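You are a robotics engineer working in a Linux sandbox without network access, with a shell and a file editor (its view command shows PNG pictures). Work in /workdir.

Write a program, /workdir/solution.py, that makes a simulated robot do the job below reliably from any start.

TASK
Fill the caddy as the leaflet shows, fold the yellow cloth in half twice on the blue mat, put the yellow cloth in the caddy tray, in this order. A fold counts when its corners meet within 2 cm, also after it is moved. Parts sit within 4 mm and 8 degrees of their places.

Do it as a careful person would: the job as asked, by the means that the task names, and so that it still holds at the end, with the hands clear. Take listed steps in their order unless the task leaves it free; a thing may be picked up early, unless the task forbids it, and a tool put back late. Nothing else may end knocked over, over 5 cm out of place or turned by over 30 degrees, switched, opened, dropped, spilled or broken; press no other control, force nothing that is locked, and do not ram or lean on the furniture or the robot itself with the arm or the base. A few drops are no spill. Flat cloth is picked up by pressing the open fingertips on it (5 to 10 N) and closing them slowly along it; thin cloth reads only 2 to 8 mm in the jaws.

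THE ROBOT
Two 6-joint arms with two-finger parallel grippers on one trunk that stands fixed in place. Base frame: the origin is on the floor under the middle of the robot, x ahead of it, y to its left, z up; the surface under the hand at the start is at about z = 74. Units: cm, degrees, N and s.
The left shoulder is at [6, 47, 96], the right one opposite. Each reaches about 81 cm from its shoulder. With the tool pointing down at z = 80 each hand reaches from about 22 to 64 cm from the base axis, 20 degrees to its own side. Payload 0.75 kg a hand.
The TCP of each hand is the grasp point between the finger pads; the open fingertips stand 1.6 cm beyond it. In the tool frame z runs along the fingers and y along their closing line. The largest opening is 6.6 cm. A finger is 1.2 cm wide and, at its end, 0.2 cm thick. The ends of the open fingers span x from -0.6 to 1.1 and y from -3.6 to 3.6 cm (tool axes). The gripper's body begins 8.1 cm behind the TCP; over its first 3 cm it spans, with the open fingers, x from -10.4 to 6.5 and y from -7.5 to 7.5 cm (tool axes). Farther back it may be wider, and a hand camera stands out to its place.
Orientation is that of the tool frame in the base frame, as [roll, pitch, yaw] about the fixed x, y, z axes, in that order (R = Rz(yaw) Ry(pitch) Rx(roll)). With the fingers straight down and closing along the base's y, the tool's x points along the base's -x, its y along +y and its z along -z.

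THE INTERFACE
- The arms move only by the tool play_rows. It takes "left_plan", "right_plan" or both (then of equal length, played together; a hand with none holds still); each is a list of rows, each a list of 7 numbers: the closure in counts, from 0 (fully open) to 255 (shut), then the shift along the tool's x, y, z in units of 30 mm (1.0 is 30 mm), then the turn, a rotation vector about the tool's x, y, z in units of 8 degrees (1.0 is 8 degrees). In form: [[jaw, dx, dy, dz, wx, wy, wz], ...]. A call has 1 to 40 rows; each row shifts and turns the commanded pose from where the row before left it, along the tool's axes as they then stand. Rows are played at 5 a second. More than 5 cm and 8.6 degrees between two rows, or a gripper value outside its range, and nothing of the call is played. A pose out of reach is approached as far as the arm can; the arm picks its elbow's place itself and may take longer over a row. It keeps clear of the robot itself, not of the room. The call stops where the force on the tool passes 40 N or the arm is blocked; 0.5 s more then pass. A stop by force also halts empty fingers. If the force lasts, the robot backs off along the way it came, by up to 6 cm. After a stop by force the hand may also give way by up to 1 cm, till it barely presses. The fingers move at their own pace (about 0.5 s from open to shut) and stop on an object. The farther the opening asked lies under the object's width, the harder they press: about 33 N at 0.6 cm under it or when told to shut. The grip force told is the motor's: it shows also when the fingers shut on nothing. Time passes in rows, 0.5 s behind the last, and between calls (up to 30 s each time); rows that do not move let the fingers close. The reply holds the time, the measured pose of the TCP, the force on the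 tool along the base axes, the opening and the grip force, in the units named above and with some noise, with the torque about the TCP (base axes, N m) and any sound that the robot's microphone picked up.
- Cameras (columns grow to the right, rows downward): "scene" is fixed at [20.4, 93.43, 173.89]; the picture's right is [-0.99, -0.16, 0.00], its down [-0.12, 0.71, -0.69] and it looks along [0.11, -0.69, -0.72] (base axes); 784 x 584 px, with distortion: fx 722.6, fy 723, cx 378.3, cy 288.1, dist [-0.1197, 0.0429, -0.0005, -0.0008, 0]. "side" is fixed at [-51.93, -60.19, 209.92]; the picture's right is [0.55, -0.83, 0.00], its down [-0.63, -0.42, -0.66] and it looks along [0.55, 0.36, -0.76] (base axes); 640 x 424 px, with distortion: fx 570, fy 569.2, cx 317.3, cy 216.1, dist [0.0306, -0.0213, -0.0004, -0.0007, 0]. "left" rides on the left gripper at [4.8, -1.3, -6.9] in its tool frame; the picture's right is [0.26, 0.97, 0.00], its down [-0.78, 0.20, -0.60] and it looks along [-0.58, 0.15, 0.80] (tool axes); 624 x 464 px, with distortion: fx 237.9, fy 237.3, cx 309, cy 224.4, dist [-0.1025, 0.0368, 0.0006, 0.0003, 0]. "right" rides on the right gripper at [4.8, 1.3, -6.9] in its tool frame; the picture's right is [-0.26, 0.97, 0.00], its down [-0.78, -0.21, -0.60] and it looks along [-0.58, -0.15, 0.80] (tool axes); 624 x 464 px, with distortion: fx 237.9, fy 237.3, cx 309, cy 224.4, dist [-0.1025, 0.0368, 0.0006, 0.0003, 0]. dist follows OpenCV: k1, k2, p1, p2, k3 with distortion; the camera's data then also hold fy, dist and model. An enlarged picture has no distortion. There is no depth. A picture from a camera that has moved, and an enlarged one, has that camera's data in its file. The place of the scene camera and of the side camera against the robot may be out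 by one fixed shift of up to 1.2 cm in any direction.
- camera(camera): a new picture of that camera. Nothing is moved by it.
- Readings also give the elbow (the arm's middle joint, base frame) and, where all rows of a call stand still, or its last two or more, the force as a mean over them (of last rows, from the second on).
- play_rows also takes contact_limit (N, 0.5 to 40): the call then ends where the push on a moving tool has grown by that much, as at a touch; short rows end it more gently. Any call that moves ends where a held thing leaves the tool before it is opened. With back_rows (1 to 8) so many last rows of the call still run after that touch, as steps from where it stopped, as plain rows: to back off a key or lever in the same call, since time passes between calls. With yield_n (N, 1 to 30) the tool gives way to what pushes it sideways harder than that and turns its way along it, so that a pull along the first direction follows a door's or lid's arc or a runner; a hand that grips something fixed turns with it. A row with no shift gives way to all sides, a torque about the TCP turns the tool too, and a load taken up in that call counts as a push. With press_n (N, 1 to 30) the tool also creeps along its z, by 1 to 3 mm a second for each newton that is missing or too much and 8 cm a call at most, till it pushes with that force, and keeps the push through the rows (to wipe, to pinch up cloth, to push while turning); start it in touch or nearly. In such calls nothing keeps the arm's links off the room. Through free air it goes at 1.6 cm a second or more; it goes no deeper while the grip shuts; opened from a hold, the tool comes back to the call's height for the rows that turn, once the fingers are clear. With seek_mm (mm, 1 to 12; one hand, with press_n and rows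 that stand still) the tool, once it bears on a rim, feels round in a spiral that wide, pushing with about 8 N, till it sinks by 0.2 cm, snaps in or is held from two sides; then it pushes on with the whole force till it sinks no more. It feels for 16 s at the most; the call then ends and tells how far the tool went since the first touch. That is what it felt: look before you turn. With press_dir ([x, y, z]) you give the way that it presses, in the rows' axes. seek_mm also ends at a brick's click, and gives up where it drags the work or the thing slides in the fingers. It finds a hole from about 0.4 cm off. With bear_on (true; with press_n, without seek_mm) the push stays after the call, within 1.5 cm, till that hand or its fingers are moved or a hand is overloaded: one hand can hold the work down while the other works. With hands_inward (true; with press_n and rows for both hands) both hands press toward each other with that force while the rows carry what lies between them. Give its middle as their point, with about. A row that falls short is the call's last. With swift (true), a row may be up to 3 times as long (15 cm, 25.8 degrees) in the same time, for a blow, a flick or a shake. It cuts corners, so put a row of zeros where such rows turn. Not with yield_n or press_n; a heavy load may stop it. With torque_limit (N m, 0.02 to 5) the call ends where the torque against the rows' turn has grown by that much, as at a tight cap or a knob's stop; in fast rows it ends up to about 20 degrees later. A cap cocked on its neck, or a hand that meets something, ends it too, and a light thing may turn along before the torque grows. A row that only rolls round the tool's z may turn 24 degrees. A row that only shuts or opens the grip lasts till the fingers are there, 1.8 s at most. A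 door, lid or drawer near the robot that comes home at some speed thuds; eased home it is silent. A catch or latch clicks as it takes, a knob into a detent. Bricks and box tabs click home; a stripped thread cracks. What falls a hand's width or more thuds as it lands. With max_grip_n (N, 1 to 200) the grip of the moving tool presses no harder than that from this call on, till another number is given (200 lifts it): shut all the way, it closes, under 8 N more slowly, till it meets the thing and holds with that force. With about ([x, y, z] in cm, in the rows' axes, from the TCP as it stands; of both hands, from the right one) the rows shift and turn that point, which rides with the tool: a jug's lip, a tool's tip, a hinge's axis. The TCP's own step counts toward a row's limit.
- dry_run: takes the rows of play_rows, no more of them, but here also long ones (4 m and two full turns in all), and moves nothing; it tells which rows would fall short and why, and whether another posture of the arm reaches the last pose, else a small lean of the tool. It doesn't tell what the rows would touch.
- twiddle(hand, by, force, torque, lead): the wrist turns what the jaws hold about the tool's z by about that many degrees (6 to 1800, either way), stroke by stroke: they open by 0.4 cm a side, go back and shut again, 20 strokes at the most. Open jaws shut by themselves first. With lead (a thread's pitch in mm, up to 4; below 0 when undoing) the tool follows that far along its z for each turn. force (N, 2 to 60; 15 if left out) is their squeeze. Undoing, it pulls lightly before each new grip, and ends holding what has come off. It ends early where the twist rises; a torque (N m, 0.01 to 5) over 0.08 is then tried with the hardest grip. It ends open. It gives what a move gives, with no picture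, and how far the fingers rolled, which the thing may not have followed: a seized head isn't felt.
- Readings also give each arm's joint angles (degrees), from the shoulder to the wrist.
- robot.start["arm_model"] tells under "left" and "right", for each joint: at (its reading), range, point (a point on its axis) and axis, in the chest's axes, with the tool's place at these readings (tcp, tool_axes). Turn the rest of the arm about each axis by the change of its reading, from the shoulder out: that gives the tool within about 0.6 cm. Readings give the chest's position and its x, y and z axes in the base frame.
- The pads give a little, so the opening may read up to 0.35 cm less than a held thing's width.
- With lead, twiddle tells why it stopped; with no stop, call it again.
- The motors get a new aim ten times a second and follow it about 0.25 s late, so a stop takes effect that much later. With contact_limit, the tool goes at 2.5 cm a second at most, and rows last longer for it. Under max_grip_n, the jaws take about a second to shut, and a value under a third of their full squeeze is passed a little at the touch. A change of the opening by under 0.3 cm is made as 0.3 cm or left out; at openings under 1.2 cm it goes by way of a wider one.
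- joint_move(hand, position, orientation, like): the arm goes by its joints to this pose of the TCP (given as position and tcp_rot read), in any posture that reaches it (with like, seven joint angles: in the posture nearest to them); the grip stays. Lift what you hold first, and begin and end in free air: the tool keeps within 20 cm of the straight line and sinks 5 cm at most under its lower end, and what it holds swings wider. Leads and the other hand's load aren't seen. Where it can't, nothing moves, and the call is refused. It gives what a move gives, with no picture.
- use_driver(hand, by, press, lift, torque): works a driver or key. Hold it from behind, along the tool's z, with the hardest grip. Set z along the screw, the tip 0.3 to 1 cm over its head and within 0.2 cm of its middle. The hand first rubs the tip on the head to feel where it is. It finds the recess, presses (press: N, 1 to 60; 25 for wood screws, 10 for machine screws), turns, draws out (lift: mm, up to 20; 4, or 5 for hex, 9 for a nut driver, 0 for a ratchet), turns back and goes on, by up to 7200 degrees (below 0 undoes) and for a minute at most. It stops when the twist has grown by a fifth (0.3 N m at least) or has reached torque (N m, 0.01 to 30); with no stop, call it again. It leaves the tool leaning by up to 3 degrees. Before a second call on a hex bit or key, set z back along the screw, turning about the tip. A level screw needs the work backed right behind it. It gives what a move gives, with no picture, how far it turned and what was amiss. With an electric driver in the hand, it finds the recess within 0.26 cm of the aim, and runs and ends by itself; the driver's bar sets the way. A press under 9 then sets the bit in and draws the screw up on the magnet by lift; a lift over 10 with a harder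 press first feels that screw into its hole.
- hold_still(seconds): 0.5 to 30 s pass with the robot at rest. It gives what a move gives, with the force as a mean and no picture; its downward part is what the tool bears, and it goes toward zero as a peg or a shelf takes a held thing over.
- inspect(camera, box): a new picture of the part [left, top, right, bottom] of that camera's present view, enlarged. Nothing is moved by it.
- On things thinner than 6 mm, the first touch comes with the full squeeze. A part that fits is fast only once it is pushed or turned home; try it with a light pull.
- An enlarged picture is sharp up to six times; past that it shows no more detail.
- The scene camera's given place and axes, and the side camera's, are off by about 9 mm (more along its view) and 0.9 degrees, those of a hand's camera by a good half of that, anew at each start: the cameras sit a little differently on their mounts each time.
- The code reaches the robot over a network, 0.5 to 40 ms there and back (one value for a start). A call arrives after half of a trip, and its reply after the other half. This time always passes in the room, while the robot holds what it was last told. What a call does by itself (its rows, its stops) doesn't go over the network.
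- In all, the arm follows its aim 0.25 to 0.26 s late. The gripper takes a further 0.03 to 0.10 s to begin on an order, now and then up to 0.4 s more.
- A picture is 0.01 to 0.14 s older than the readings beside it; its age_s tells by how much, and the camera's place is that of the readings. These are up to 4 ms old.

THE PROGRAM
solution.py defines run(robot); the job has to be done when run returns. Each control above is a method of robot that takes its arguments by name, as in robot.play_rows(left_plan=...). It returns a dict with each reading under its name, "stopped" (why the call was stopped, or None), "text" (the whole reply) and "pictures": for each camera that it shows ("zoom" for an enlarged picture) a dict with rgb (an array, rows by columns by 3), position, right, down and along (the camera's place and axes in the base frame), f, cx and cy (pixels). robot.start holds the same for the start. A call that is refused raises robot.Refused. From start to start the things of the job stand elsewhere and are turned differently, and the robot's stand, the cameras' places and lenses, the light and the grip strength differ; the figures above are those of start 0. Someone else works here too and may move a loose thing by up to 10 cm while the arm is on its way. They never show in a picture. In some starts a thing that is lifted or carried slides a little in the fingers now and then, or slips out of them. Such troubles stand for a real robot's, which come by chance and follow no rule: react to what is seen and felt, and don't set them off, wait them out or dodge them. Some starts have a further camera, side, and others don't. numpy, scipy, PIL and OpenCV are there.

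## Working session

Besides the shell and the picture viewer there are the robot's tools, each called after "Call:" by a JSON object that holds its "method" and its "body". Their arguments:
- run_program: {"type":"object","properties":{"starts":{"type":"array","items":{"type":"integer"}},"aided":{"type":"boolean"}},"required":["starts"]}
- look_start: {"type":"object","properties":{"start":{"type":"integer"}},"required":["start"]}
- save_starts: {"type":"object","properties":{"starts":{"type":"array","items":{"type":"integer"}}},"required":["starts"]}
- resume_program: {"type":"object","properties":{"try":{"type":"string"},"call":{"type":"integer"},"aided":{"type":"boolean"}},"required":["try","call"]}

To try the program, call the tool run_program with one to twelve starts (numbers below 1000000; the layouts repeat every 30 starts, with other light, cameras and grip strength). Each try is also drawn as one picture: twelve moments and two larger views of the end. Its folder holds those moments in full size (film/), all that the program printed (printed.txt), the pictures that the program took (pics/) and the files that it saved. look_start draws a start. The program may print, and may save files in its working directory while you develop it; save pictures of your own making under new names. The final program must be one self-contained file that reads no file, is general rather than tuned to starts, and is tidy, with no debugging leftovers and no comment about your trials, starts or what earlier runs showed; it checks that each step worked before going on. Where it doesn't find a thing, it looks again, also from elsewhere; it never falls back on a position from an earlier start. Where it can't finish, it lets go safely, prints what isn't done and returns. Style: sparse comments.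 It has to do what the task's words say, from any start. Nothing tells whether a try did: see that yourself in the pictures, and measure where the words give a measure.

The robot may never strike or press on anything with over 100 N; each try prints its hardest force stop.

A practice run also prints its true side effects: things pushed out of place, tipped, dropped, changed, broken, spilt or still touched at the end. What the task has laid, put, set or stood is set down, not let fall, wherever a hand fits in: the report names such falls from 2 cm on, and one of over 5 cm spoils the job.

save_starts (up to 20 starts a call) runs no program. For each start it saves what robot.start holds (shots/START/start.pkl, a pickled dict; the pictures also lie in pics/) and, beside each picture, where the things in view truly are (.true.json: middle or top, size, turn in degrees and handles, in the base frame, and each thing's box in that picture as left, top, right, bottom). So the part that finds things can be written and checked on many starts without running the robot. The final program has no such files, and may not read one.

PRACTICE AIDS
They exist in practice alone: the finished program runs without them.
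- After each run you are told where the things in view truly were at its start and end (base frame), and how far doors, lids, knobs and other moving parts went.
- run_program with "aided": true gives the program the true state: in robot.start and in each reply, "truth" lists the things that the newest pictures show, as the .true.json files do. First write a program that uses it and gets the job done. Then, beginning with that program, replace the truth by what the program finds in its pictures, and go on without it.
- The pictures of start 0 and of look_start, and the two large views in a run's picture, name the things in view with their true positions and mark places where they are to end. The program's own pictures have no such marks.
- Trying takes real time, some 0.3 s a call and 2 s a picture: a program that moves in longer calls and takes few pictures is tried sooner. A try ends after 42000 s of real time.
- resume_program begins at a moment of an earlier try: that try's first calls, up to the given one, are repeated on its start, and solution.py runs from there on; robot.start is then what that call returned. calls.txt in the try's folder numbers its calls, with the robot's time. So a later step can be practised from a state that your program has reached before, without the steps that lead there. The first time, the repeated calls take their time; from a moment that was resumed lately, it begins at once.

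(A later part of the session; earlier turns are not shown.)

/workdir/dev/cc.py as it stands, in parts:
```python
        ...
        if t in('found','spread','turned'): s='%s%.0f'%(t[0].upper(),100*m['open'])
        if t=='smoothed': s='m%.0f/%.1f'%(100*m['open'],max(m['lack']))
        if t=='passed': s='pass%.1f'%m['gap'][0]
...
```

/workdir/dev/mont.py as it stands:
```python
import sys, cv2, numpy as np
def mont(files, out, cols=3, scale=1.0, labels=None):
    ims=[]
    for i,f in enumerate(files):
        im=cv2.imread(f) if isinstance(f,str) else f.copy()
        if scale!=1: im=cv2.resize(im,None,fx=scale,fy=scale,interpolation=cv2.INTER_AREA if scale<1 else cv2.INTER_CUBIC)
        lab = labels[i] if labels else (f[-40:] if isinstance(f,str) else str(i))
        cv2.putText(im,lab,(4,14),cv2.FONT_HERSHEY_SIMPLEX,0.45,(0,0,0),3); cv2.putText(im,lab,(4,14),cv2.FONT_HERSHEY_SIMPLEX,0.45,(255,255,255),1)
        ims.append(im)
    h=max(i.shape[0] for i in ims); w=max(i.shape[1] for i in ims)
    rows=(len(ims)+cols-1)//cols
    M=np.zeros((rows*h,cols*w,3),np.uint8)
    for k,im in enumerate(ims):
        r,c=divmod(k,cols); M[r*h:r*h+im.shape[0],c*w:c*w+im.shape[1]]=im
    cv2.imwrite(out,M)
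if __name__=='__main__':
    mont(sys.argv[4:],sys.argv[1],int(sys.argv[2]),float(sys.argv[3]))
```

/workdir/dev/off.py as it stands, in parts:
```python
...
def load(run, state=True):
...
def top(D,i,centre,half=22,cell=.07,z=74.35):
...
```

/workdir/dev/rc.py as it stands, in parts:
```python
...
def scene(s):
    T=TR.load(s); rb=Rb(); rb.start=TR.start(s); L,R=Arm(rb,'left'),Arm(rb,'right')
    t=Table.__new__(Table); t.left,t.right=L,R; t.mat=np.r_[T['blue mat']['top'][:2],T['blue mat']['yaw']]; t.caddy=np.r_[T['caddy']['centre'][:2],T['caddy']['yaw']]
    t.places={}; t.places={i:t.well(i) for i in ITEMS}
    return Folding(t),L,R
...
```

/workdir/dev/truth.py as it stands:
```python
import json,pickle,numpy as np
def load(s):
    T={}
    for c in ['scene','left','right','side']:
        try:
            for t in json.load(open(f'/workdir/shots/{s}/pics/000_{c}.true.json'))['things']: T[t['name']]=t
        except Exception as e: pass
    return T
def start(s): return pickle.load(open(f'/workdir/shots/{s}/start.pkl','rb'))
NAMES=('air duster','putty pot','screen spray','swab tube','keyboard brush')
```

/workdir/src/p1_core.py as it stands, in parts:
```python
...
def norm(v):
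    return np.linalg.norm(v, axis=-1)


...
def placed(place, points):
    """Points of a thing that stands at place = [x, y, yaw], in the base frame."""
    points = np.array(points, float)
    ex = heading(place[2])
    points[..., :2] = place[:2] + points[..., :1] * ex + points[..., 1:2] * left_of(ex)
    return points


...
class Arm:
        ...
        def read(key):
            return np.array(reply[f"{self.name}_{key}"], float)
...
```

```bash
cd /workdir; cat dev/lf.py dev/c1x.py dev/cy.py dev/ex.py dev/rs.py dev/mk.sh dev/hook.py dev/y1.py; cat dev/tg.py dev/ms.py dev/rc.py
```

```text
ORD = []
def tell(tag, arm, yaw=None):
    mark(tag + '_', arm); c = corners()[ORD[0]]; t = fingertips(ROBOT[2])
    print(tag.ljust(7), '%.2f %.2f z%.1f %.1f' % (ROBOT[2].gap, ROBOT[1].gap, t[2] - 74.15, fingertips(ROBOT[1])[2] - 74.15), *[k + str(v.round(1).tolist()).replace(' ', '') for k, v in zip('xyz', (*local(np.r_[t[:2], ORD[1]], c).T, c[:, 2] - 74.3))],
          'pairs %.1f %.1f max %.1f' % (norm(c[0] - c[1]), norm(c[2] - c[3]), norm(c[:, None] - c).max()))
def scene(tag, cam='scene', r=100):
    v = View(ROBOT[1], ROBOT[0].camera(camera=cam)['pictures'][cam]); p = v.project((fingertips(ROBOT[2]) + corners().mean(0)) / 2 + [0, 4, 0], v.reading)
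    ROBOT[0].inspect(camera=cam, box=[int(x) for x in (*(p - r), *(p + r))]); mark(tag + '_', None)
def by_corner(arm, point, yaw, pitch, splay, low):
    axes = rot([0, 0, yaw]) @ rot([0, pitch, 0]) @ rot([0, 0, -splay * arm.side]) @ rot([0, low * (1 - pitch / 90), 0])
    return backed(frame_pose(frame(point, axes[:, [1, 2, 0]] * [arm.side, arm.side, 1])), TIP)
def under(xy, z, yaw, opening, roll=42, tilt=12):
    lower = rolled(at_height(xy, MAT_TOP + z), yaw, roll, tilt)
    return np.r_[(pose_frame(lower) @ [0, opening / 2, 0, 1])[:3], lower[3:]]
def drape(F, L, R, bias=.3, rin=2.7):
    P.update({k: v[0] for k, v in CHOICES.items()})
    F.peer(L, F.at(13, 14), 44); fr = frame_of(); c = corners(); l = local(fr, c) - 14.7
    o = [(l @ v).argmax() for v in ((-1, -1), (1, -1), (1, 1), (-1, 1))]; c = c[o, :2]; ORD[:] = o, F.yaw
    ends = (c[[0, 3]] + c[[1, 2]]) / 2; way = bearing(ends[1] - ends[0]); ends += bias * heading(way - 90)
    tools = {R: tilted(at_height(ends[0] + rin * heading(way), MAT_TOP), way, 45), L: tilted(at_height(ends[1] - 3 * heading(way), MAT_TOP), way - 180, 25)}
    F.approach(tools); pinch(tools, [4.5])
    sweep({a: [shifted(a.pose, z=13)] for a in (R, L)}, 2); span = norm(fingertips(L) - fingertips(R))
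    F.straighten(span, 7.5, leans=(45, 25))
    F.carry(span, (-7, 16), (-4, 13), (2, 10), (9, 4.5), (13, 2), (16, 1.5), step=3, leans=(45, 25))
    release(L, way=3 * F.ahead); tell('strip', R)
def trace_trial(F, L, R, gap=2.0, z=.8, deeper=0, run=11):
    yaw = F.yaw; p = fingertips(R)[:2]
    F.peer(L, at_height(p, 74) + [-6, 12, 0], 26, -60)
    sweep({R: [under(p, 1.5, yaw, 0)]}); tell('rolled', L)
    R.opening = gap; sweep({R: [under(p, z, yaw, gap)]}, .5); tell('opened', L)
    sweep({R: [under(p - run / 2 * F.ahead + deeper * F.across, z, yaw, gap)]}, .8); tell('half', L); mark('half_', R)
    sweep({R: [under(p - run * F.ahead + deeper * F.across, z, yaw, gap)]}, .8); tell('traced', L); mark('traced_', R)
    rows = []
    for R.opening in np.linspace(gap, 0, 4)[1:]: rows.append(R.row((0, -gap / 2 / 9, 0, 0, 0, 0)))
    R.play(rows + [R.row()] * 2); tell('shut', R)
def lay_fold(F, L, R, psi=0, splay=(17, 65), low=(45, 70)):
    yaw = F.yaw; p = fingertips(R)[:2]; q = p + 12.4 * F.ahead
    tools = {L: tilted(at_height(q, MAT_TOP), yaw - 90, -10)}; F.approach(tools); pinch(tools, [3.6, 4.5]); tell('creased', L)
    span = norm(fingertips(L) - fingertips(R)) - 1; arms = R, L
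    def hang(place, x, z, pitch=90): return [by_corner(a, placed(place, [x, y, MAT_TOP + z]), place[2], pitch, s, l) for a, y, s, l in zip(arms, (0, span), splay, low)]
    def go2(stops, step=3): sweep({R: [s[0] for s in stops], L: [s[1] for s in stops]}, step)
    place = np.r_[F.at(4, 3)[:2], yaw + psi]; end = hang(place, 0, 32); start = [a.pose for a in arms]; top = backed(end[0], -TIP)[:3]; stops = []
    for k, t in ((.2, 0), (.5, .15), (.8, .45), (1, .75), (1, 1)):
        r = at_height(p, MAT_TOP + 1) * (1 - k) + top * k + [0, 5 * np.sin(np.pi * k), 0]
        stops.append([backed(np.r_[pt, ((1 - t) * s + t * a.unwound(e))[3:]], TIP) for a, s, e, pt in zip(arms, start, end, (r, r + at_height(span * heading(yaw + (90 + psi) * t), 0)))])
    go2(stops); tell('hung', R); scene('hung', 'side')
    go2([hang(place, x, z) for x, z in ((-8, 31), (-4, 27.5), (3, 24), (10, 17), (15, 13))]); tell('laid', R); scene('laid', 'side')
    c = corners()[ORD[0]]; low2 = c[2:, :2].mean(0); held = c[:2].mean(0) - fingertips(R); dy = -held[:2] @ heading(place[2] + 90); dx = held[2]
    place = np.r_[low2 + dy * heading(place[2] + 90), place[2]]
    go2([hang(place, x, z, pitch) for x, z, pitch in ((12, 11.5, 75), (8, 9, 50), (dx + 2, 5, 20), (dx, 1.8, 0))], 2); tell('down', R)
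    R.opening = L.opening = 1.5; sweep({a: [a.pose] * 2 for a in arms}); tell('open', R)
    sweep({R: [backed(R.pose, 4), shifted(backed(R.pose, 8), z=6)], L: [shifted(L.pose, 3 * heading(place[2] + 90), 3), shifted(L.pose, 3 * heading(place[2] + 90), 9)]}, 1.5)
    F.stand_by(); F.peer(L, placed(place, [7, 6, 74]), 26); tell('square', L); F.close_up(corners().mean(0), yaw + 20); mark('close_', None)
def hump_trial(F, L, R, depth=5.5, to=3.4, deep=2.2, side=1.6, gap=4.4, ltilt=35):
    release(R, way=3 * F.ahead); F.stand_by(); F.peer(L, F.at(8, 10), 28); tell('lying', L)
    c = corners()[ORD[0]]; tip = c[:2, :2].mean(0); yaw = bearing(c[2:].mean(0) - c[:2].mean(0)) - 90; place = np.r_[tip, yaw]
    tools = {L: tilted(at_height(tip + depth * heading(yaw + 45), MAT_TOP + .2), yaw - 135, ltilt)}
    F.approach(tools); touch(tools, 6.6, 6); press({L: rocking(L, slope(L)) + stroke(L, (0, 0), to, 5)}, 6); tell('humped', L)
    R.opening = gap; low = lambda y, z: under(placed(place, [side + .36 * (y - deep), y]), z, yaw, gap, 42, 14)
    R.swing(low(-5, 12)); sweep({R: [low(-3, 1.5)]}); R.settle(low(-2, .5), .3, 3, height=.15); tell('before', R)
    sweep({R: [low(deep, .4)]}, 1); tell('under', R); mark('under_', L)
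    press({L: stroke(L, (0, 0), 6.6, 5)}, 4); tell('flat', R); mark('flat_', L)
    rows = []
    for R.opening in np.linspace(gap, 0, 6)[1:]: rows.append(R.row((0, -(gap / 2 - .7) / 15, 0, 0, 0, 0)))
    R.play(rows + [R.row()] * 2); L.move(shifted(backed(L.pose, 5), z=3)); tell('shut', R); mark('shut_', L)
def flat_pose(point, way, low, opening=0):
    axes = rot([0, 0, way]) @ rot([0, low, 0])
    return backed(frame_pose(frame(point + axes[:, 2] * opening / 2, axes[:, [1, 2, 0]])), TIP)
def gap_between(a, ta, b, tb): return KDTree(hand_cloud(a, ta)).query(hand_cloud(b, tb))[0].min()
def check(stops):
    for a, ts in stops.items():
        for t in ts:
            if not a.reaches(t, 60): note_('REACH', a.name, a.joints_for(t).round(), round(a.stretch(t)))
    return stops
def beak_trial(F, L, R, depth=6, to=3.0, deep=1.9, gap=4.0, low=40):
    c = corners()[ORD[0]]; tip = c[:2, :2].mean(0); yaw = bearing(c[2:].mean(0) - c[:2].mean(0)) - 90; way = yaw + 45
    sweep({R: [rolled(at_height(fingertips(R), MAT_TOP + 2.5), yaw + 90, 25, 45)]})
    tools = {L: tilted(at_height(tip + depth * heading(way), MAT_TOP + .2), way - 180, 30)}; print('room %.1f' % gap_between(R, R.pose, L, tools[L]))
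    F.approach(tools); touch(tools, 6.6, 6); press({L: rocking(L, slope(L)) + stroke(L, (0, 0), to, 5)}, 6); tell('humped', L)
    L.move(shifted(L.pose, z=.6), wait=1); L.opening = gap; sweep({L: [shifted(L.pose, z=5)]}); tell('left', L); mark('left_', R)
    c = corners()[ORD[0]]; tip = c[:2].mean(0); z = max(tip[2] - .5 - deep * np.tan(np.radians(low)), MAT_TOP + .25)
    at = lambda s, up=0: flat_pose(at_height(tip[:2] + s * heading(way), z + up), way, low, gap); print('room %.1f %.1f' % (gap_between(R, R.pose, L, at(deep)), F.table.room(L, at(-1), hand_points(4))))
    sweep(check({L: [at(-1.5, 6), at(-1.5, 1)]})); L.settle(at(-1), .25, 3, height=.15); tell('before', L)
    sweep({L: [at(deep)]}, .8); tell('under', L); mark('under_', R)
    L.jaws(0, rows=5); sweep({L: [shifted(L.pose, -1.5 * heading(yaw), 1)]}); tell('shut', L); mark('shut_', R)
def lay_fold2(F, L, R, psi=0, span=10.8):
    yaw = F.yaw; arms = R, L
    def hang(place, x, z, k=0):
        y = place[2]; pts = [placed(place, [x + (1.2 * k if a is R else 0), 0 if a is R else span, MAT_TOP + z - (1.2 * (1 - k) if a is R else 0)]) for a in arms]
        r = (1 - k) * pose((0, 0), 0, y - 75, 40 * heading(y + 90)) + k * pose((0, 0), 0, y - 10, 30 * heading(y + 20))
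        l = (1 - k) * pose((0, 0), 0, y - 90, 45 * heading(y - 90)) + k * pose((0, 0), 0, y - 125, 25 * heading(y - 85))
        return [backed(np.r_[p, t[3:]], TIP) for p, t in zip(pts, (r, l))]
    def go2(stops, step=3): sweep(check({R: [s[0] for s in stops], L: [s[1] for s in stops]}), step)
    place = np.r_[F.at(4, 3)[:2], yaw + psi]; end = hang(place, 0, 33); start = [a.pose for a in arms]; top = backed(end[0], -TIP)[:3]; stops = []; p = fingertips(R)
    print('span %.1f' % norm(fingertips(L) - p))
    for k, t in ((.2, 0), (.5, .2), (.8, .45), (1, .75)):
        r = p * (1 - k) + top * k + [0, 5 * np.sin(np.pi * k), 0]
        stops.append([backed(np.r_[pt, ((1 - t) * s + t * a.unwound(e))[3:]], TIP) for a, s, e, pt in zip(arms, start, end, (r, r + at_height(span * heading(yaw + 180 - (90 - psi) * t), 1.2 * k)))])
    go2(stops + [end]); tell('hung', L); scene('hung')
    edge = np.array([STAND_FRONT, -12, 0]); go2([hang(edge, *((0, STAND_TOP - MAT_TOP) + d * heading(180 - e))) for d, e in bending(21)], 4.5)
    go2([hang(place, -8, 32)]); tell('combed', L); scene('combed')
    go2([hang(place, x, z) for x, z in ((-4, 28.5), (3, 25), (10, 18), (15, 14))]); tell('laid', L); scene('laid')
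    c = corners()[ORD[0]]; low2 = c[2:, :2].mean(0); held = c[:2].mean(0) - fingertips(L); dy = held[:2] @ heading(place[2] + 90); dx = held[2]
    place = np.r_[low2 - (span + dy) * heading(place[2] + 90), place[2]]
    go2([hang(place, x, z, k) for x, z, k in ((12, 12.5, .15), (7.5, 9.5, .5), (dx + 2, 5, .8), (dx, 1.5, 1))], 2); tell('down', L); scene('down')
    R.opening = L.opening = 1.5; sweep({a: [a.pose] * 2 for a in arms}); tell('open', L)
    sweep({a: [shifted(a.pose, 3 * heading(place[2] + 135 * a.side), 1.5), shifted(a.pose, 4 * heading(place[2] + 135 * a.side), 9)] for a in arms}, 1.5)
    F.stand_by(); F.peer(L, placed(place, [7, 6, 74]), 26); tell('square', L); F.close_up(corners().mean(0), yaw - 60); mark('close_', None)
import traceback
SHOTS = {'hung', 'hung2', 'over', 'combed', 'combed1', 'fail'}
LIMIT = 4200
CHOICES = dict(apex=[2], ridge=[-135], force2=[8, 15], scoop=[1.0], open1=[4.5], open2=[6.6], along=[.5], hang2=[6.5, 4.5], lack=[.5], flat=[.9], run=[19], skim=[10.3], roll=[22, 40], low=[1.8], speed=[3], push=[3], deep=[1.4],
    over=[.3, .7], inside=[5.5])
CHOICES['pass'] = [0, 0, 0, 1]
def cycles(F):
    rng = np.random.default_rng(); LOG['state']['bench'] = F.bench; t0 = time.time(); quick = 0
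    while time.time() - t0 < LIMIT and quick < 4:
        CYCLE[0] += 1; t1 = NOW[0]
        P.update({k: v[rng.integers(len(v))] for k, v in CHOICES.items()})
        try:
            F.fold_and_store(); F.take_back()
        except Trouble as e: mark('fail', None, why=str(e))
        except Exception: mark('fail', None, why=traceback.format_exc()[-400:])
        try: F.put_down()
        except Exception as e: mark('fail', None, why='putdown ' + repr(e))
        for a in (F.left, F.right): a.untangle()
        quick = quick + 1 if NOW[0] - t1 < 40 else 0; dump()
def go(F, L, R): cycles(F)
def wedge(arm, xy, z, way, roll, opening):
    side = 1 if heading(way - 90) @ arm.outward(xy) > 0 else -1
    lower = rolled(at_height(xy, MAT_TOP + 0.15 + z), way - 90 * side, roll * side)
    return np.r_[(pose_frame(lower) @ [0, side * opening / 2, 0, 1])[:3], lower[3:]]
def slide(arm, way, force, step=0.4):
    n = int(norm(way) / step) + 1
    return arm.press([arm.row(np.r_[at_height(way, 0) @ arm.tool[:3, :3] / 3 / n, 0, 0, 0])] * n + [arm.row()], force)
def corners(): return np.array(TRUTH['yellow cloth']['own_corners'])
def zoom(tag, arm, point=None, **kw):
    magnify(look(arm), fingertips(arm) if point is None else point, 7); t = TRUTH['yellow cloth']; mark(tag, None, **kw)
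def stylus(arm, points, spin, least=0):
    out = arm.outward(np.mean(points, 0)); spin = bearing(out) + wrap(spin - bearing(out), 180)
    for tilt in sorted(range(-30, 52, 3), key=lambda t: abs(t - least)):
        tools = [backed(pose(p, MAT_TOP + 0.5 * np.sin(np.radians(abs(tilt))), spin, tilt * out), TIP) for p in points]
        if all(arm.reaches(t, 57.5 + abs(tilt) / 22) for t in tools): return tools
    raise Trouble('no reach')
def pin(arm, point, force=15):
    arm.opening = 1.0; t = stylus(arm, [point], bearing(arm.outward(point)), 30)[0]
    arm.swing(shifted(t, z=10)); sweep({arm: [shifted(t, z=1)]}); arm.settle(shifted(t, z=.6), .3, 2, height=.4)
    arm.press([arm.row()] * 6, force, bear_on=True)
def wipe(arm, a, b, force=3, opening=1.0, step=0.8, turn=0):
    arm.opening = opening; t = stylus(arm, [a, b], bearing(arm.outward(b)) + turn)[0]
    sweep({arm: [raised(arm.pose, 82), shifted(t, z=5), shifted(t, z=.8)]}, 4); arm.press([arm.row()] * 4, force)
    r = slide(arm, b - a, force, step); f = arm.force
    arm.move(shifted(arm.pose, z=4)); return f
def top_mark(F, tag, near, d=38, **kw):
    F.peer(F.left, near, d, -20); mark(tag, None, o=100 * TRUTH['yellow cloth']['lies_open'], tz=TRUTH['yellow cloth']['top_z'], **kw)
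def frame_of():
    c = corners()[:, :2]; near = c[c[:, 0].argsort()[:2]]; near = near[near[:, 1].argsort()]
    return np.r_[near[0], bearing(near[1] - near[0]) - 90]
def thumb(F, arm, tip, out, depth=5.0, roll=3, force=4):
    _, t = F.pinches(arm, tip - depth * out, [bearing(out) + 90, bearing(out) - 90])[0]
    arm.opening = 1.3; sweep({arm: [raised(arm.pose, 82), shifted(t, z=5), shifted(t, z=1)]}, 4); arm.settle(shifted(t, z=.5), .3, 2, height=.4)
    arm.press([arm.row()] * 4, force); y = arm.tool[:3, 1]; s = np.sign(y[:2] @ out); way = unit(s * y[:2])
    rows = [arm.row((0, 0, 0, -(np.degrees(arm.tool[2, 1] / arm.tool[2, 2]) + s * roll) / 8, 0, 0))]
    step = np.r_[at_height(way * 2.65, 0) @ arm.tool[:3, :3] / 3 / 6, 0, 0, 0]
    for arm.opening in np.linspace(1.3, 6.6, 7)[1:]: rows.append(arm.row(step))
    arm.press(rows + [arm.row(), arm.row((0, 0, 0, s * (roll + 1.5) / 8, 0, 0)), arm.row(), arm.row()], force); mark('thumbed', arm)
    arm.move(shifted(arm.pose, z=4))
def ordered(fr):
    c = corners(); l = local(fr, c) - 14.7
    return c[[(l @ w).argmax() for w in ((-1, -1), (1, -1), (1, 1), (-1, 1))]]
def strip_order():
    c = corners(); o = c[:, 1].argsort()
    return sorted(o[:2], key=lambda k: -c[k, 2]) + sorted(o[2:], key=lambda k: c[k, 2])
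def strip_frame():
    c = corners()[strip_order(), :2]; r, l = c[:2].mean(0), c[2:].mean(0)
    return np.r_[(r + l) / 2, bearing(l - r) - 90]
import traceback
def setup(robot):
    robot, L, R, mat, caddy = restore(robot); ROBOT[:] = robot, L, R
    T = Table.__new__(Table); T.left, T.right, T.mat, T.caddy, T.places = L, R, mat, caddy, {}
    T.places = {i: T.well(i) for i in ITEMS}
    for a in (L, R): a.opening = 0.0 if a.gap < 1 else float(a.gap)
    return Folding(T), L, R
def run(robot):
    try: go(*setup(robot))
    except Trouble as e: print(e)
    except Exception: print(traceback.format_exc()[-500:])
    finally: dump(); print('t', NOW[0], round(time.time() - T0))
#!/bin/sh
# dev/mk.sh experiment.py : solution.py = sources (without the final run) + hook + experiment
cd /workdir; cat $(ls src/p*.py | grep -v p9_) dev/hook.py "$@" > solution.py; python3 -m py_compile solution.py

import pickle, time
np.set_printoptions(precision=2, suppress=True, linewidth=200)
LOG = dict(views=[], ev=[]); T0 = time.time(); TRUTH = {}; LAST = {}; NCALL = [0]; NOW = [0]
def note_(*a):
    with open('log.txt', 'a') as f: print('[%d %.0f %.0f]' % (NCALL[0], NOW[0], time.time() - T0), *a, file=f)
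def dump(): pickle.dump(LOG, open('log.pkl', 'wb'))
class Spy:
    def __init__(s, robot):
        s.r = robot; s.start = robot.start; s.Refused = robot.Refused; s.take(robot.start)
        LOG['start'] = {k: v for k, v in robot.start.items() if k != 'pictures'}
    def take(s, r):
        LAST.update({a: b for a, b in r.items() if a.startswith(('left_', 'right_'))})
        NOW[0] = r.get('time', NOW[0]) or 0
        for t in r.get('truth') or []: TRUTH[t['name']] = dict(t, at=NCALL[0])
    def __getattr__(s, k):
        def f(**kw):
            r = getattr(s.r, k)(**kw); NCALL[0] += 1; s.take(r)
            if r.get('stopped'): note_('STOP', k, r['stopped'])
            for name, pic in (r.get('pictures') or {}).items():
                LOG['views'].append(dict(call=NCALL[0], cam=kw.get('camera'), pic={a: b for a, b in pic.items() if a != 'rgb'},
                    reply=dict(LAST, truth=r.get('truth'))))
            return r
        return f
def shot(robot, tag, cam='scene'):
    robot.camera(camera=cam); t = TRUTH['yellow cloth']; LOG['views'][-1]['tag'] = tag
    note_('SHOT', tag, t['at'] == NCALL[0], t['own_corners'], t['lies_open'], t['top_z'], {k: v for k, v in t.items() if k not in ('name', 'centre', 'corners', 'top_z', 'own_corners', 'lies_open', 'box', 'at')})
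ROBOT = []; LOG['marks'] = []; CYCLE = [0]; P = {}
def mark(tag, arm=None, **kw):
    if arm is not None: look(arm)
    t = TRUTH.get('yellow cloth') or {}
    if arm is not None and t and t['at'] != NCALL[0] or tag in SHOTS: ROBOT[0].camera(camera='scene'); t = TRUTH.get('yellow cloth') or {}
    LOG['views'][-1]['tag'] = '%d %s' % (CYCLE[0], tag)
    LOG['marks'].append(dict(kw, tag=tag, cycle=CYCLE[0], call=NCALL[0], t=NOW[0], view=len(LOG['views']) - 1, P=dict(P), arm=arm and arm.name,
        c=np.array(t.get('own_corners', np.zeros((4, 3)))), open=t.get('lies_open'), top=t.get('top_z'), fresh=t.get('at') == NCALL[0],
        **{a.name: dict(tool=a.tool, gap=float(a.gap), force=a.force) for a in ROBOT[1:]}))
    note_('MARK', tag, *['%.2f' % a.gap for a in ROBOT[1:]], kw)
SHOTS = set()
def where(item):
    t = TRUTH.get(item.name) or {}
    return np.r_[t.get('centre', [0, 0, 0]), t.get('tilt', 0)]
import traceback
def run(robot):
    robot = Spy(robot); L, R = Arm(robot, 'left'), Arm(robot, 'right'); ROBOT[:] = robot, L, R
    rng = np.random.default_rng(); out = []
    try:
        s = survey_table(robot, L, R); table = Table(s)
        LOG['state'] = dict(L=L.error, R=R.error, mat=s.mat, caddy=s.caddy, bal=(L.balance, R.balance))
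        try: Filling(table).fill()
        except Exception as e:
            print(traceback.format_exc()[-300:])
            for a in (L, R): a.jaws(6.6); a.move(raised(a.pose, 95))
        LOG['state']['caddy_end'] = table.caddy; note_('FILLED')
        cycles(Folding(table))
    except Exception: print(traceback.format_exc()[-600:])
    finally: dump(); print('t', NOW[0], round(time.time() - T0))
import sys
exec(open('/workdir/dev/off.py').read())
# tg.py RUNGLOB tags cols [cycles] [full]: crops round the cloth for tagged views
import re
def crop(im,w):
    h=cv2.cvtColor(cv2.GaussianBlur(im,(0,0),1.5),cv2.COLOR_BGR2HSV)
    m=cv2.morphologyEx(cv2.inRange(h,(20,165,50),(30,255,255)),cv2.MORPH_OPEN,disc(2)); n,lab,st,_=cv2.connectedComponentsWithStats(cv2.dilate(m,disc(8)))
    x,y,bw,bh=st[1+st[1:,4].argmax(),:4] if n>1 and 'full' not in sys.argv else (0,0,im.shape[1],im.shape[0]); b=[x,y,x+bw,y+bh]; r=max(bw,bh,90)*(.5 if 'full' in sys.argv else .56); k=w/2/r
    return cv2.warpAffine(cv2.GaussianBlur(im,(0,0),max(.3,.4/k)),np.array([[k,0,w/2-k*(b[0]+b[2])/2],[0,k,w/2-k*(b[1]+b[3])/2]]),(w,w),flags=cv2.INTER_CUBIC)
cols=int(sys.argv[3]); w=min(1200//cols,400); ims=[]; tags=[]
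for run in sorted(glob.glob('/workdir/runs/'+sys.argv[1]+('' if '_' in sys.argv[1] else '*'))):
    D=load(run.split('/')[-1])
    for m in D['marks']:
        if re.fullmatch(sys.argv[2],m['tag']) and (len(sys.argv)<5 or sys.argv[4] in ('all','full') or str(m['cycle']) in sys.argv[4].split(',') or '%s.%d'%(run.split('start')[-1],m['cycle']) in sys.argv[4].split(',')):
            ims.append(crop(marked(D,m["view"]),w)); tags.append('%s.%d %s'%(run.split('start')[-1],m['cycle'],m['tag']))
mont(ims[:48],'/workdir/view/a.png',cols,1,tags); print(len(ims))
import sys,re
exec(open('/workdir/dev/off.py').read())
np.set_printoptions(precision=1)
def tips(m,a): return (m[a]['tool']@[0,0,1.6,1])[:3]
def fmt(v): return re.sub(r'\s+',' ',str(np.round(v,1).tolist() if not isinstance(v,(str,type(None))) else v)).replace(', ',',')
STD=('tag','cycle','call','t','view','P','arm','c','open','top','fresh','left','right')
if __name__=='__main__':
  for run in sorted(glob.glob('/workdir/runs/'+sys.argv[1]+('' if '_' in sys.argv[1] else '*'))):
    for m in pickle.load(open(run+'/log.pkl','rb'))['marks']:
        if re.fullmatch(sys.argv[2],m['tag']) and (len(sys.argv)<4 or str(m['cycle']) in sys.argv[3].split(',') or '%s.%d'%(run.split('start')[-1],m['cycle']) in sys.argv[3].split(',')):
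            print('%s.%d'%(run.split('start')[-1],m['cycle']),m['tag'],'v%d'%m['view'],*[k+'='+fmt(v) for k,v in m.items() if k not in STD],'c',fmt(m['c']),'L',fmt(tips(m,'left')),'R',fmt(tips(m,'right')))
exec(open('/workdir/dev/off.py').read())
exec(open('/workdir/dev/cy.py').read()); P={k:v[0] for k,v in CHOICES.items()}
def mark(*a,**k): pass
def scene(s):
    T=TR.load(s); rb=Rb(); rb.start=TR.start(s); L,R=Arm(rb,'left'),Arm(rb,'right')
    t=Table.__new__(Table); t.left,t.right=L,R; t.mat=np.r_[T['blue mat']['top'][:2],T['blue mat']['yaw']]; t.caddy=np.r_[T['caddy']['centre'][:2],T['caddy']['yaw']]
    t.places={}; t.places={i:t.well(i) for i in ITEMS}
    return Folding(t),L,R
def tilt(f):
    try: return '%2.0f'%norm(list(f().values())[0][3:5])
    except Trouble: return 'XX'
if __name__=='__main__':
  for s in range(30):
    F,L,R=scene(s); at=lambda x,y:F.at(x,y)[:2]; o=''
    for d in ((0,0),(3,0),(-3,0),(0,3)):
        o+=' '+tilt(lambda:F.both_reaching(*[([p+d[0]*F.ahead+d[1]*F.across,p],bearing(a.outward(p))-a.side*np.arange(0,61,10)) for a,p in ((R,at(2.7,2.7)),(L,at(26.8,26.8)))]))
    o+=' f1 '+tilt(lambda:F.both_reaching(([at(14.75,3)],[F.yaw+90]),([at(14.75,26.5)],[F.yaw-90])))
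    o+=' p '+tilt(lambda:{0:F.reaching(L,[at(14.75,5.5)],[F.yaw-90],20)})+str(next(((sh,t) for sh in range(12) for t in range(40,61,5) if R.reaches(tilted(F.at(14.75,2.8-sh,4),F.yaw+90,t),59)),None))
    t=rolled(F.at(7.5,14.75),F.yaw); o+=' f2 %.0f'%L.stretch(t)
    try: o+=' lay %s'%np.round(local(F.bench,F.choose_lay(F.yaw)))
    except Trouble: o+=' lay XX'
    print(s,F.bench.round(),'off %.1f'%outside(F.table.mat,MAT_SIZE,np.array([at(x,y) for x in (0,CLOTH) for y in (0,CLOTH)])).max(),o)
```

```bash
cd /workdir
python3 dev/tg.py 068 'spread' 8; cat dev/off.py | head -50
```

```text
39
import sys, glob, pickle, os
sys.path.insert(0,'/workdir/dev')
exec(''.join(open(f).read() for f in sorted(glob.glob('/workdir/src/p*.py'))))
from mont import mont
import truth as TR
np.set_printoptions(precision=2,suppress=True,linewidth=200)
class Rb: pass
def load(run, state=True):
    run = sorted(glob.glob('/workdir/runs/'+run))[-1]
    D=pickle.load(open(run+'/log.pkl','rb')); rb=Rb(); rb.start=D['start']
    arms={n:Arm(rb,n) for n in ('left','right')}
    if state and 'state' in D: arms['left'].error=D['state']['L']; arms['right'].error=D['state']['R']
    if state and 'bal' in D.get('state',{}): arms['left'].balance,arms['right'].balance=D['state']['bal']
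    fs=[f for f in sorted(glob.glob(run+'/pics/*.png'),key=lambda f:int(f.split('/')[-1].split('_')[0])) if '/000_' not in f][-len(D['views']):]
    def view(i):
        l=D['views'][i]; a=arms[l['cam']]; a.note(l['reply'])
        v=View(a,dict(l['pic'],rgb=cv2.imread(fs[i])[...,::-1].copy())); v.call=l['call']; v.truth={t['name']:t for t in l['reply'].get('truth') or []}; v.tool=a.tool; v.log=l; v.file=fs[i]
        return v
    D.update(arms=arms,view=view,n=len(D['views']),files=fs,run=run)
    return D
def bgr(v): return cv2.imread(v.file)
def dots(im,px,col=(0,0,255),r=1,k=1):
    for p in np.reshape(px,(-1,2)):
        if np.abs(p).max()<5000: cv2.circle(im,(int((p[0]*k+(k-1)/2)*16),int((p[1]*k+(k-1)/2)*16)),int(r*16),col,-1,cv2.LINE_AA,4)
def top(D,i,centre,half=22,cell=.07,z=74.35):
    l=D['views'][i]; sp=grid((0,0),half,cell); sp=np.stack([centre[0]-sp[...,1],centre[1]-sp[...,0]],-1)
    if l['cam'] in D['arms']: v=D['view'](i); cam=v.frame
    else: v=View(D['arms']['left'],dict(l['pic'],rgb=cv2.imread(D['files'][i]))); cam=v.reading
    im=np.uint8(sample(cv2.imread(D['files'][i]),v.project(at_height(sp,z),cam)))
    for t in l['reply'].get('truth') or []:
        if t['name']=='yellow cloth':
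            for n,c in enumerate(t['own_corners']):
                p=(int((centre[1]-c[1]+half)/cell),int((centre[0]-c[0]+half)/cell)); cv2.circle(im,p,2,(0,0,255),-1); cv2.putText(im,str(n),p,0,.5,(0,0,255))
    return im
def marked(D,i):
    im=cv2.imread(D['files'][i])
    if D['views'][i]['cam'] in D['arms']:
        v=D['view'](i)
        if 'yellow cloth' in v.truth: dots(im,v.project(np.array(v.truth['yellow cloth']['own_corners'])),(0,0,255),2.5)
    return im
```

View /workdir/view/a.png

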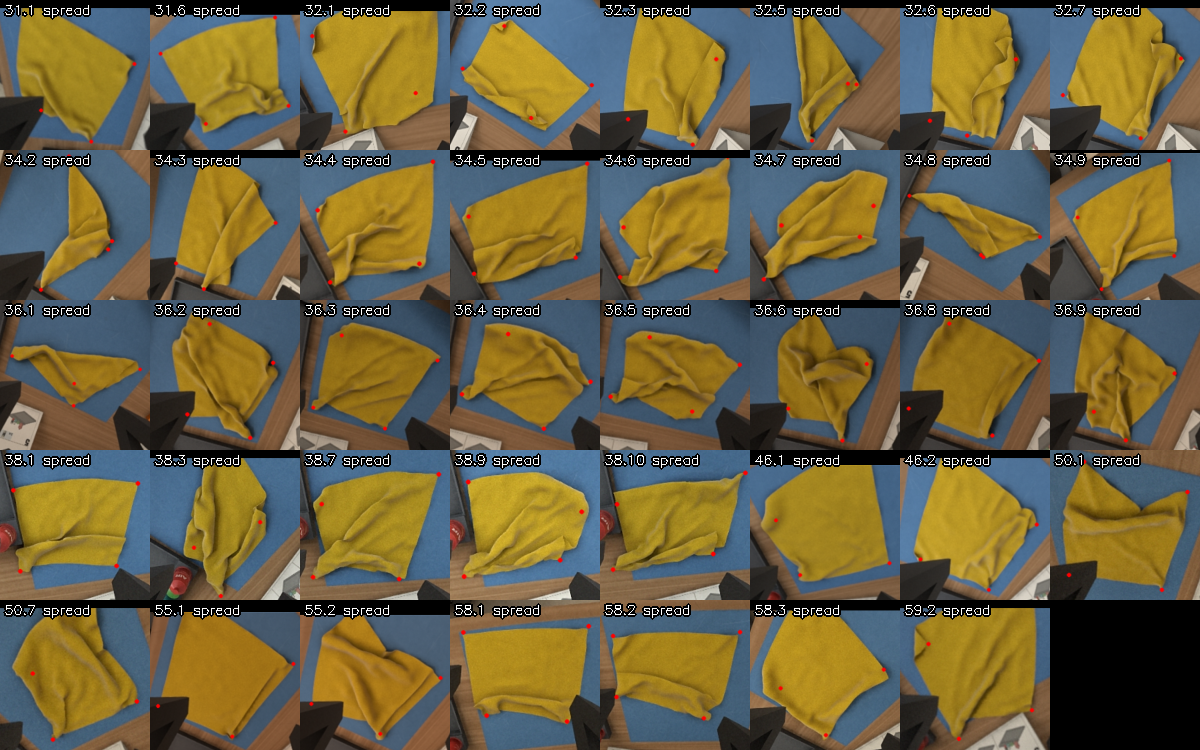

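```bash
cd /workdir; python3 dev/tg.py 068 'trail' 8; python3 dev/rc.py | cut -c1-40 > /tmp/rc.txt; cat > /tmp/a.py <<'E'
exec(open('/workdir/dev/rc.py').read().split("if __name__")[0])
for s in range(30):
    F,L,R=scene(s); m=F.table.mat; c=placed(m,[[20,-18.5],[20,-4],[20,18.5],[-20,-18.5]]); 
    print(s,c[0].round(),round(m[2]+90),norm(c[:3]-R.shoulder[:2]).round(),norm(c-L.shoulder[:2]).round(),end=' | ' if s%2==0 else '\n')
E
python3 /tmp/a.py | sed 's/\.//g; s/  */ /g'
```

```text
44
0 [29 1] -10 [53 59 72] [51 61 79 30] | 1 [35 -6] 14 [50 62 82] [60 66 78 24]
2 [22 3] -4 [52 57 71] [47 55 71 19] | 3 [31 -1] 3 [52 61 78] [54 62 77 24]
4 [25 15] 8 [65 72 87] [37 45 62 16] | 5 [35 -6] 12 [50 61 81] [61 66 79 25]
6 [26 6] 14 [57 66 84] [46 51 65 11] | 7 [29 -6] 13 [47 58 77] [58 62 74 20]
8 [25 20] -10 [70 72 82] [33 44 65 29] | 9 [25 6] -8 [56 61 73] [45 55 72 25]
10 [28 16] -4 [67 72 84] [38 49 68 27] | 11 [36 7] -5 [61 69 84] [50 61 80 33]
12 [35 -0] 13 [55 66 85] [56 62 76 22] | 13 [26 -8] 10 [43 54 72] [59 63 75 20]
14 [24 -2] 11 [49 58 75] [52 56 68 14] | 15 [25 -0] 5 [50 59 75] [51 57 71 17]
16 [30 1] -7 [54 60 75] [52 61 79 30] | 17 [27 2] 8 [53 62 79] [50 56 70 16]
18 [26 3] 5 [54 62 79] [48 55 70 17] | 19 [36 -4] 13 [52 64 83] [59 65 78 24]
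20 [ 29 -18] 4 [37 48 68] [69 74 86 32] | 21 [25 10] 3 [60 67 81] [42 49 66 17]
22 [28 6] -12 [57 61 73] [47 57 76 30] | 23 [ 25 -10] 10 [41 51 70] [60 64 75 21]
24 [22 4] 1 [54 60 74] [45 52 67 15] | 25 [29 6] -8 [58 64 77] [47 57 75 29]
26 [29 5] -13 [57 61 74] [48 59 78 33] | 27 [24 4] 8 [54 62 78] [47 53 67 13]
28 [37 13] -11 [68 73 86] [46 59 79 39] | 29 [22 -0] 13 [49 58 75] [50 53 65 11]
```

View /workdir/view/a.png

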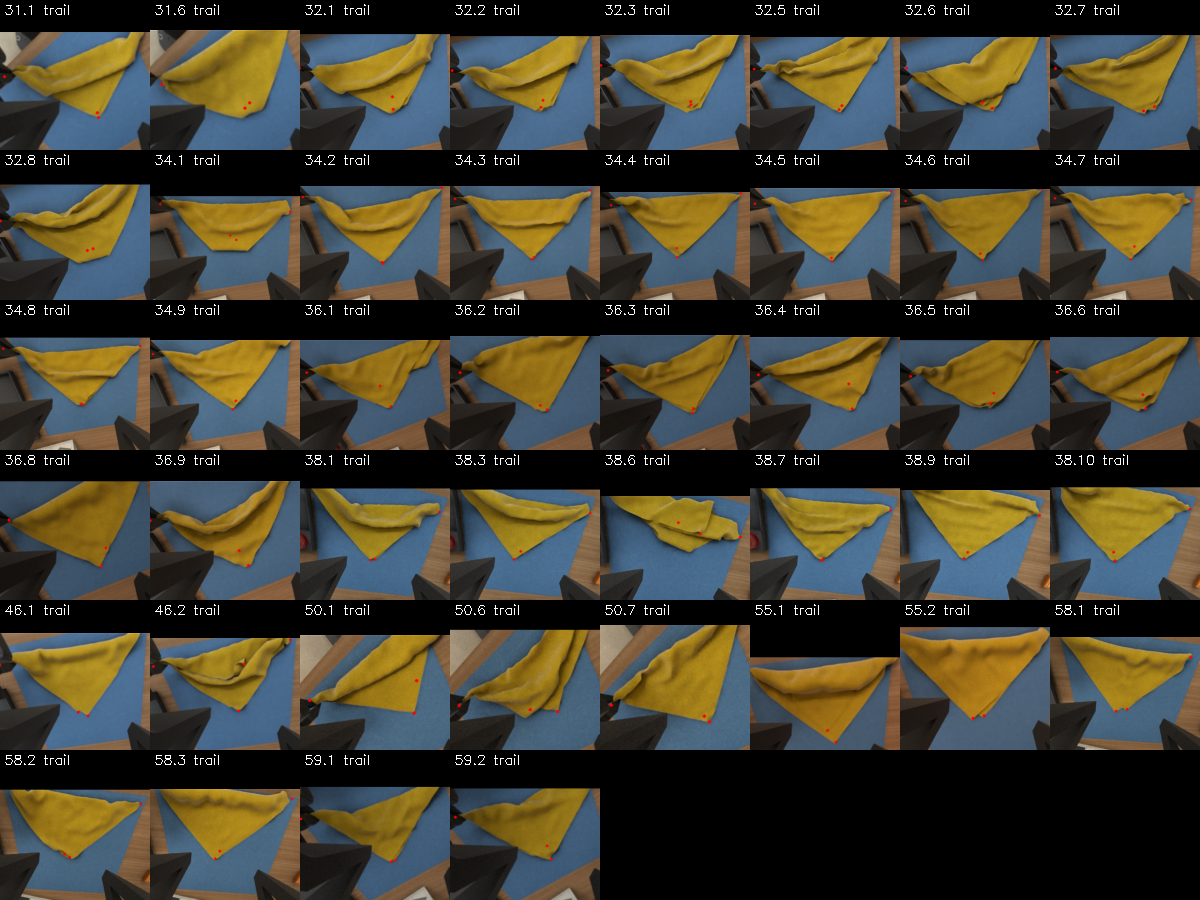

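```bash
cd /workdir; python3 dev/tg.py 068 'turned' 7; sed -n 278,288p src/p7_fold.py
```

```text
84

    def spread(self):
        """Hang the cloth from both hands and draw it away over the mat, so that its free corners lie near."""
        span = min(norm(fingertips(self.left) - fingertips(self.right)), CLOTH - 5)
        sweep({arm: [dangling(arm, at_height(fingertips(arm), 91), arm.pose[5])] for arm in (self.left, self.right)},
              4, wait=0)
        self.carry(span - 1, (8, 31))
        self.straighten(span, 19.3)
        self.carry(span, (-4, 31))
        mark('hung')  # dev
        self.carry(span, (-3, 28), (4, 24.5), (12, 17), (21, 7), (26, 2))
```

View /workdir/view/a.png

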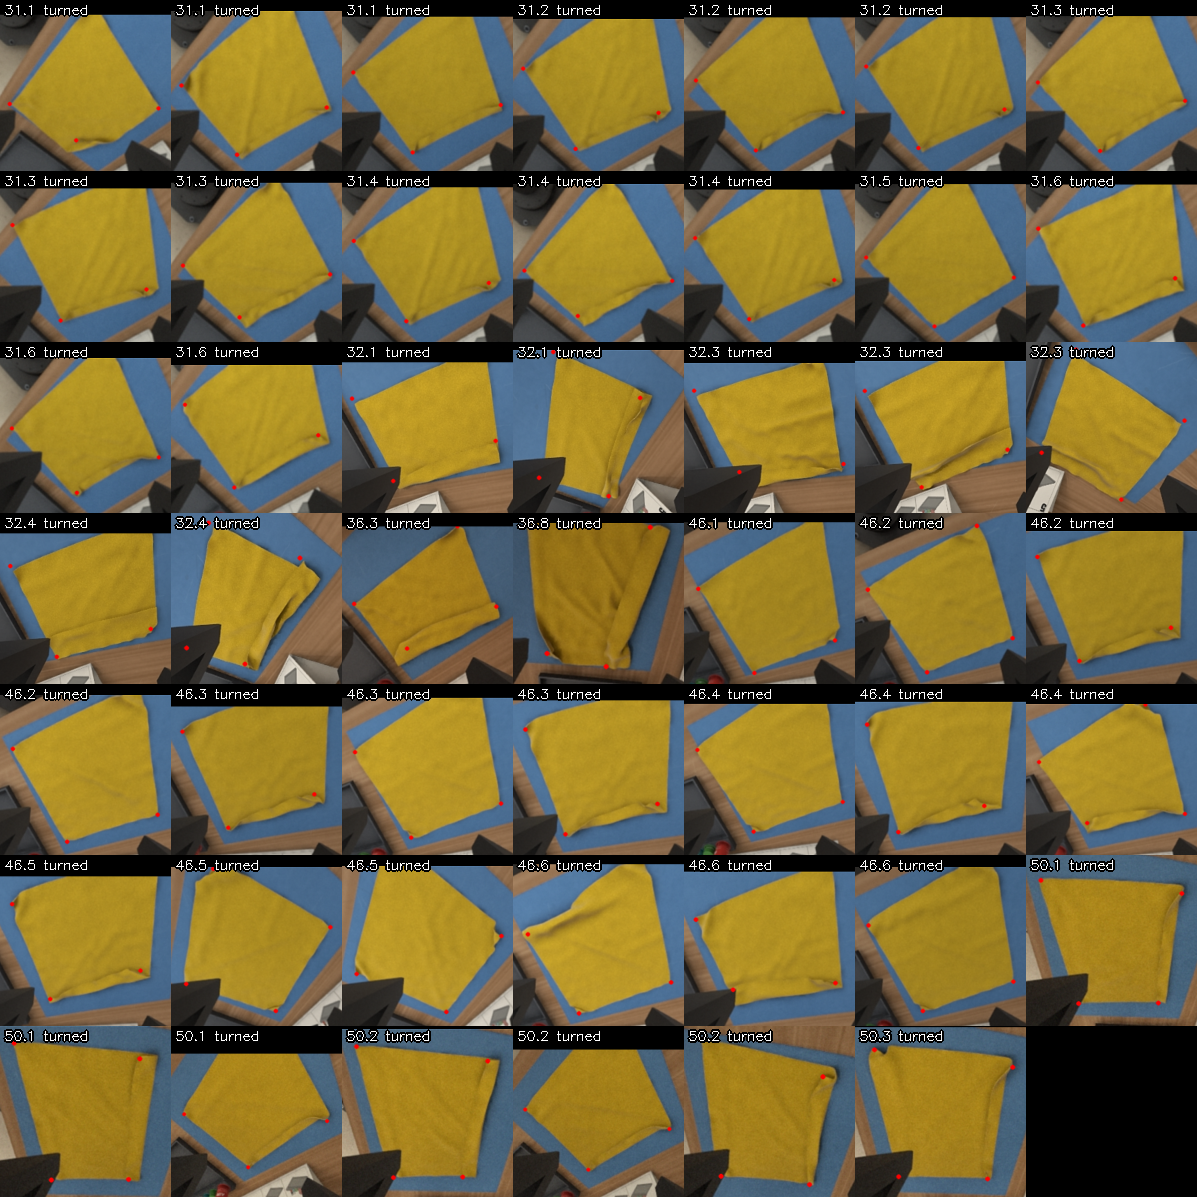

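```bash
cd /workdir; cat dev/tt.py | head -20; cat > /tmp/a.py <<'E'
exec(open('/workdir/dev/off.py').read())
ims=[];tags=[]
for run,cy in (('31',2),('46',3),('50',1)):
    D=load('068_start'+run); ms=[m for m in D['marks'] if m['cycle']==cy and m['tag'] in('turned','smoothed')]
    i=[m['tag'] for m in ms].index('turned')
    for m in ms[i:i+4]:
        ims.append(top(D,m['view'],m['c'].mean(0),19,.1)); tags.append('%s %s %.0f'%(run,m['tag'],m['area']))
mont(ims,'/workdir/view/a.png',4,.85,tags)
E
python3 /tmp/a.py
```

```text
import sys,re
exec(open('/workdir/dev/off.py').read())
# tt.py RUNGLOB tags cols half [cycles]: top views (merged from the last hand views) at marks
cols=int(sys.argv[3]); half=float(sys.argv[4]); w=min(1200//cols,400); ims=[]; tags=[]
for run in sorted(glob.glob('/workdir/runs/'+sys.argv[1]+('' if '_' in sys.argv[1] else '*'))):
    D=load(run.split('/')[-1]); M=D['marks']
    for k,m in enumerate(M):
        name='%s.%d'%(run.split('start')[-1],m['cycle'])
        if re.fullmatch(sys.argv[2],m['tag']) and (len(sys.argv)<6 or str(m['cycle']) in sys.argv[5].split(',') or name in sys.argv[5].split(',')):
            ids=[i for i in range(max(m['view']-3,M[k-1]['view']+1 if k else 0),m['view']+1)] or [m['view']]
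            t=[t for i in ids for t in D['views'][i]['reply'].get('truth') or [] if t['name']=='yellow cloth']
            c=t[-1]['centre'][:2] if t else m.get('middle',m['c'].mean(0)[:2])
            tops=[top(D,i,c,half,2*half/(w-1)*1.0001)[:w-1,:w-1] for i in ids]
            ims.append(cv2.resize(max(tops,key=lambda im:cv2.inRange(cv2.cvtColor(im,cv2.COLOR_BGR2HSV),(18,140,50),(32,255,255)).sum()),(w,w))); tags.append(name+' '+m['tag'])
mont(ims[:48],'/workdir/view/a.png',cols,1,tags); print(len(ims))
```

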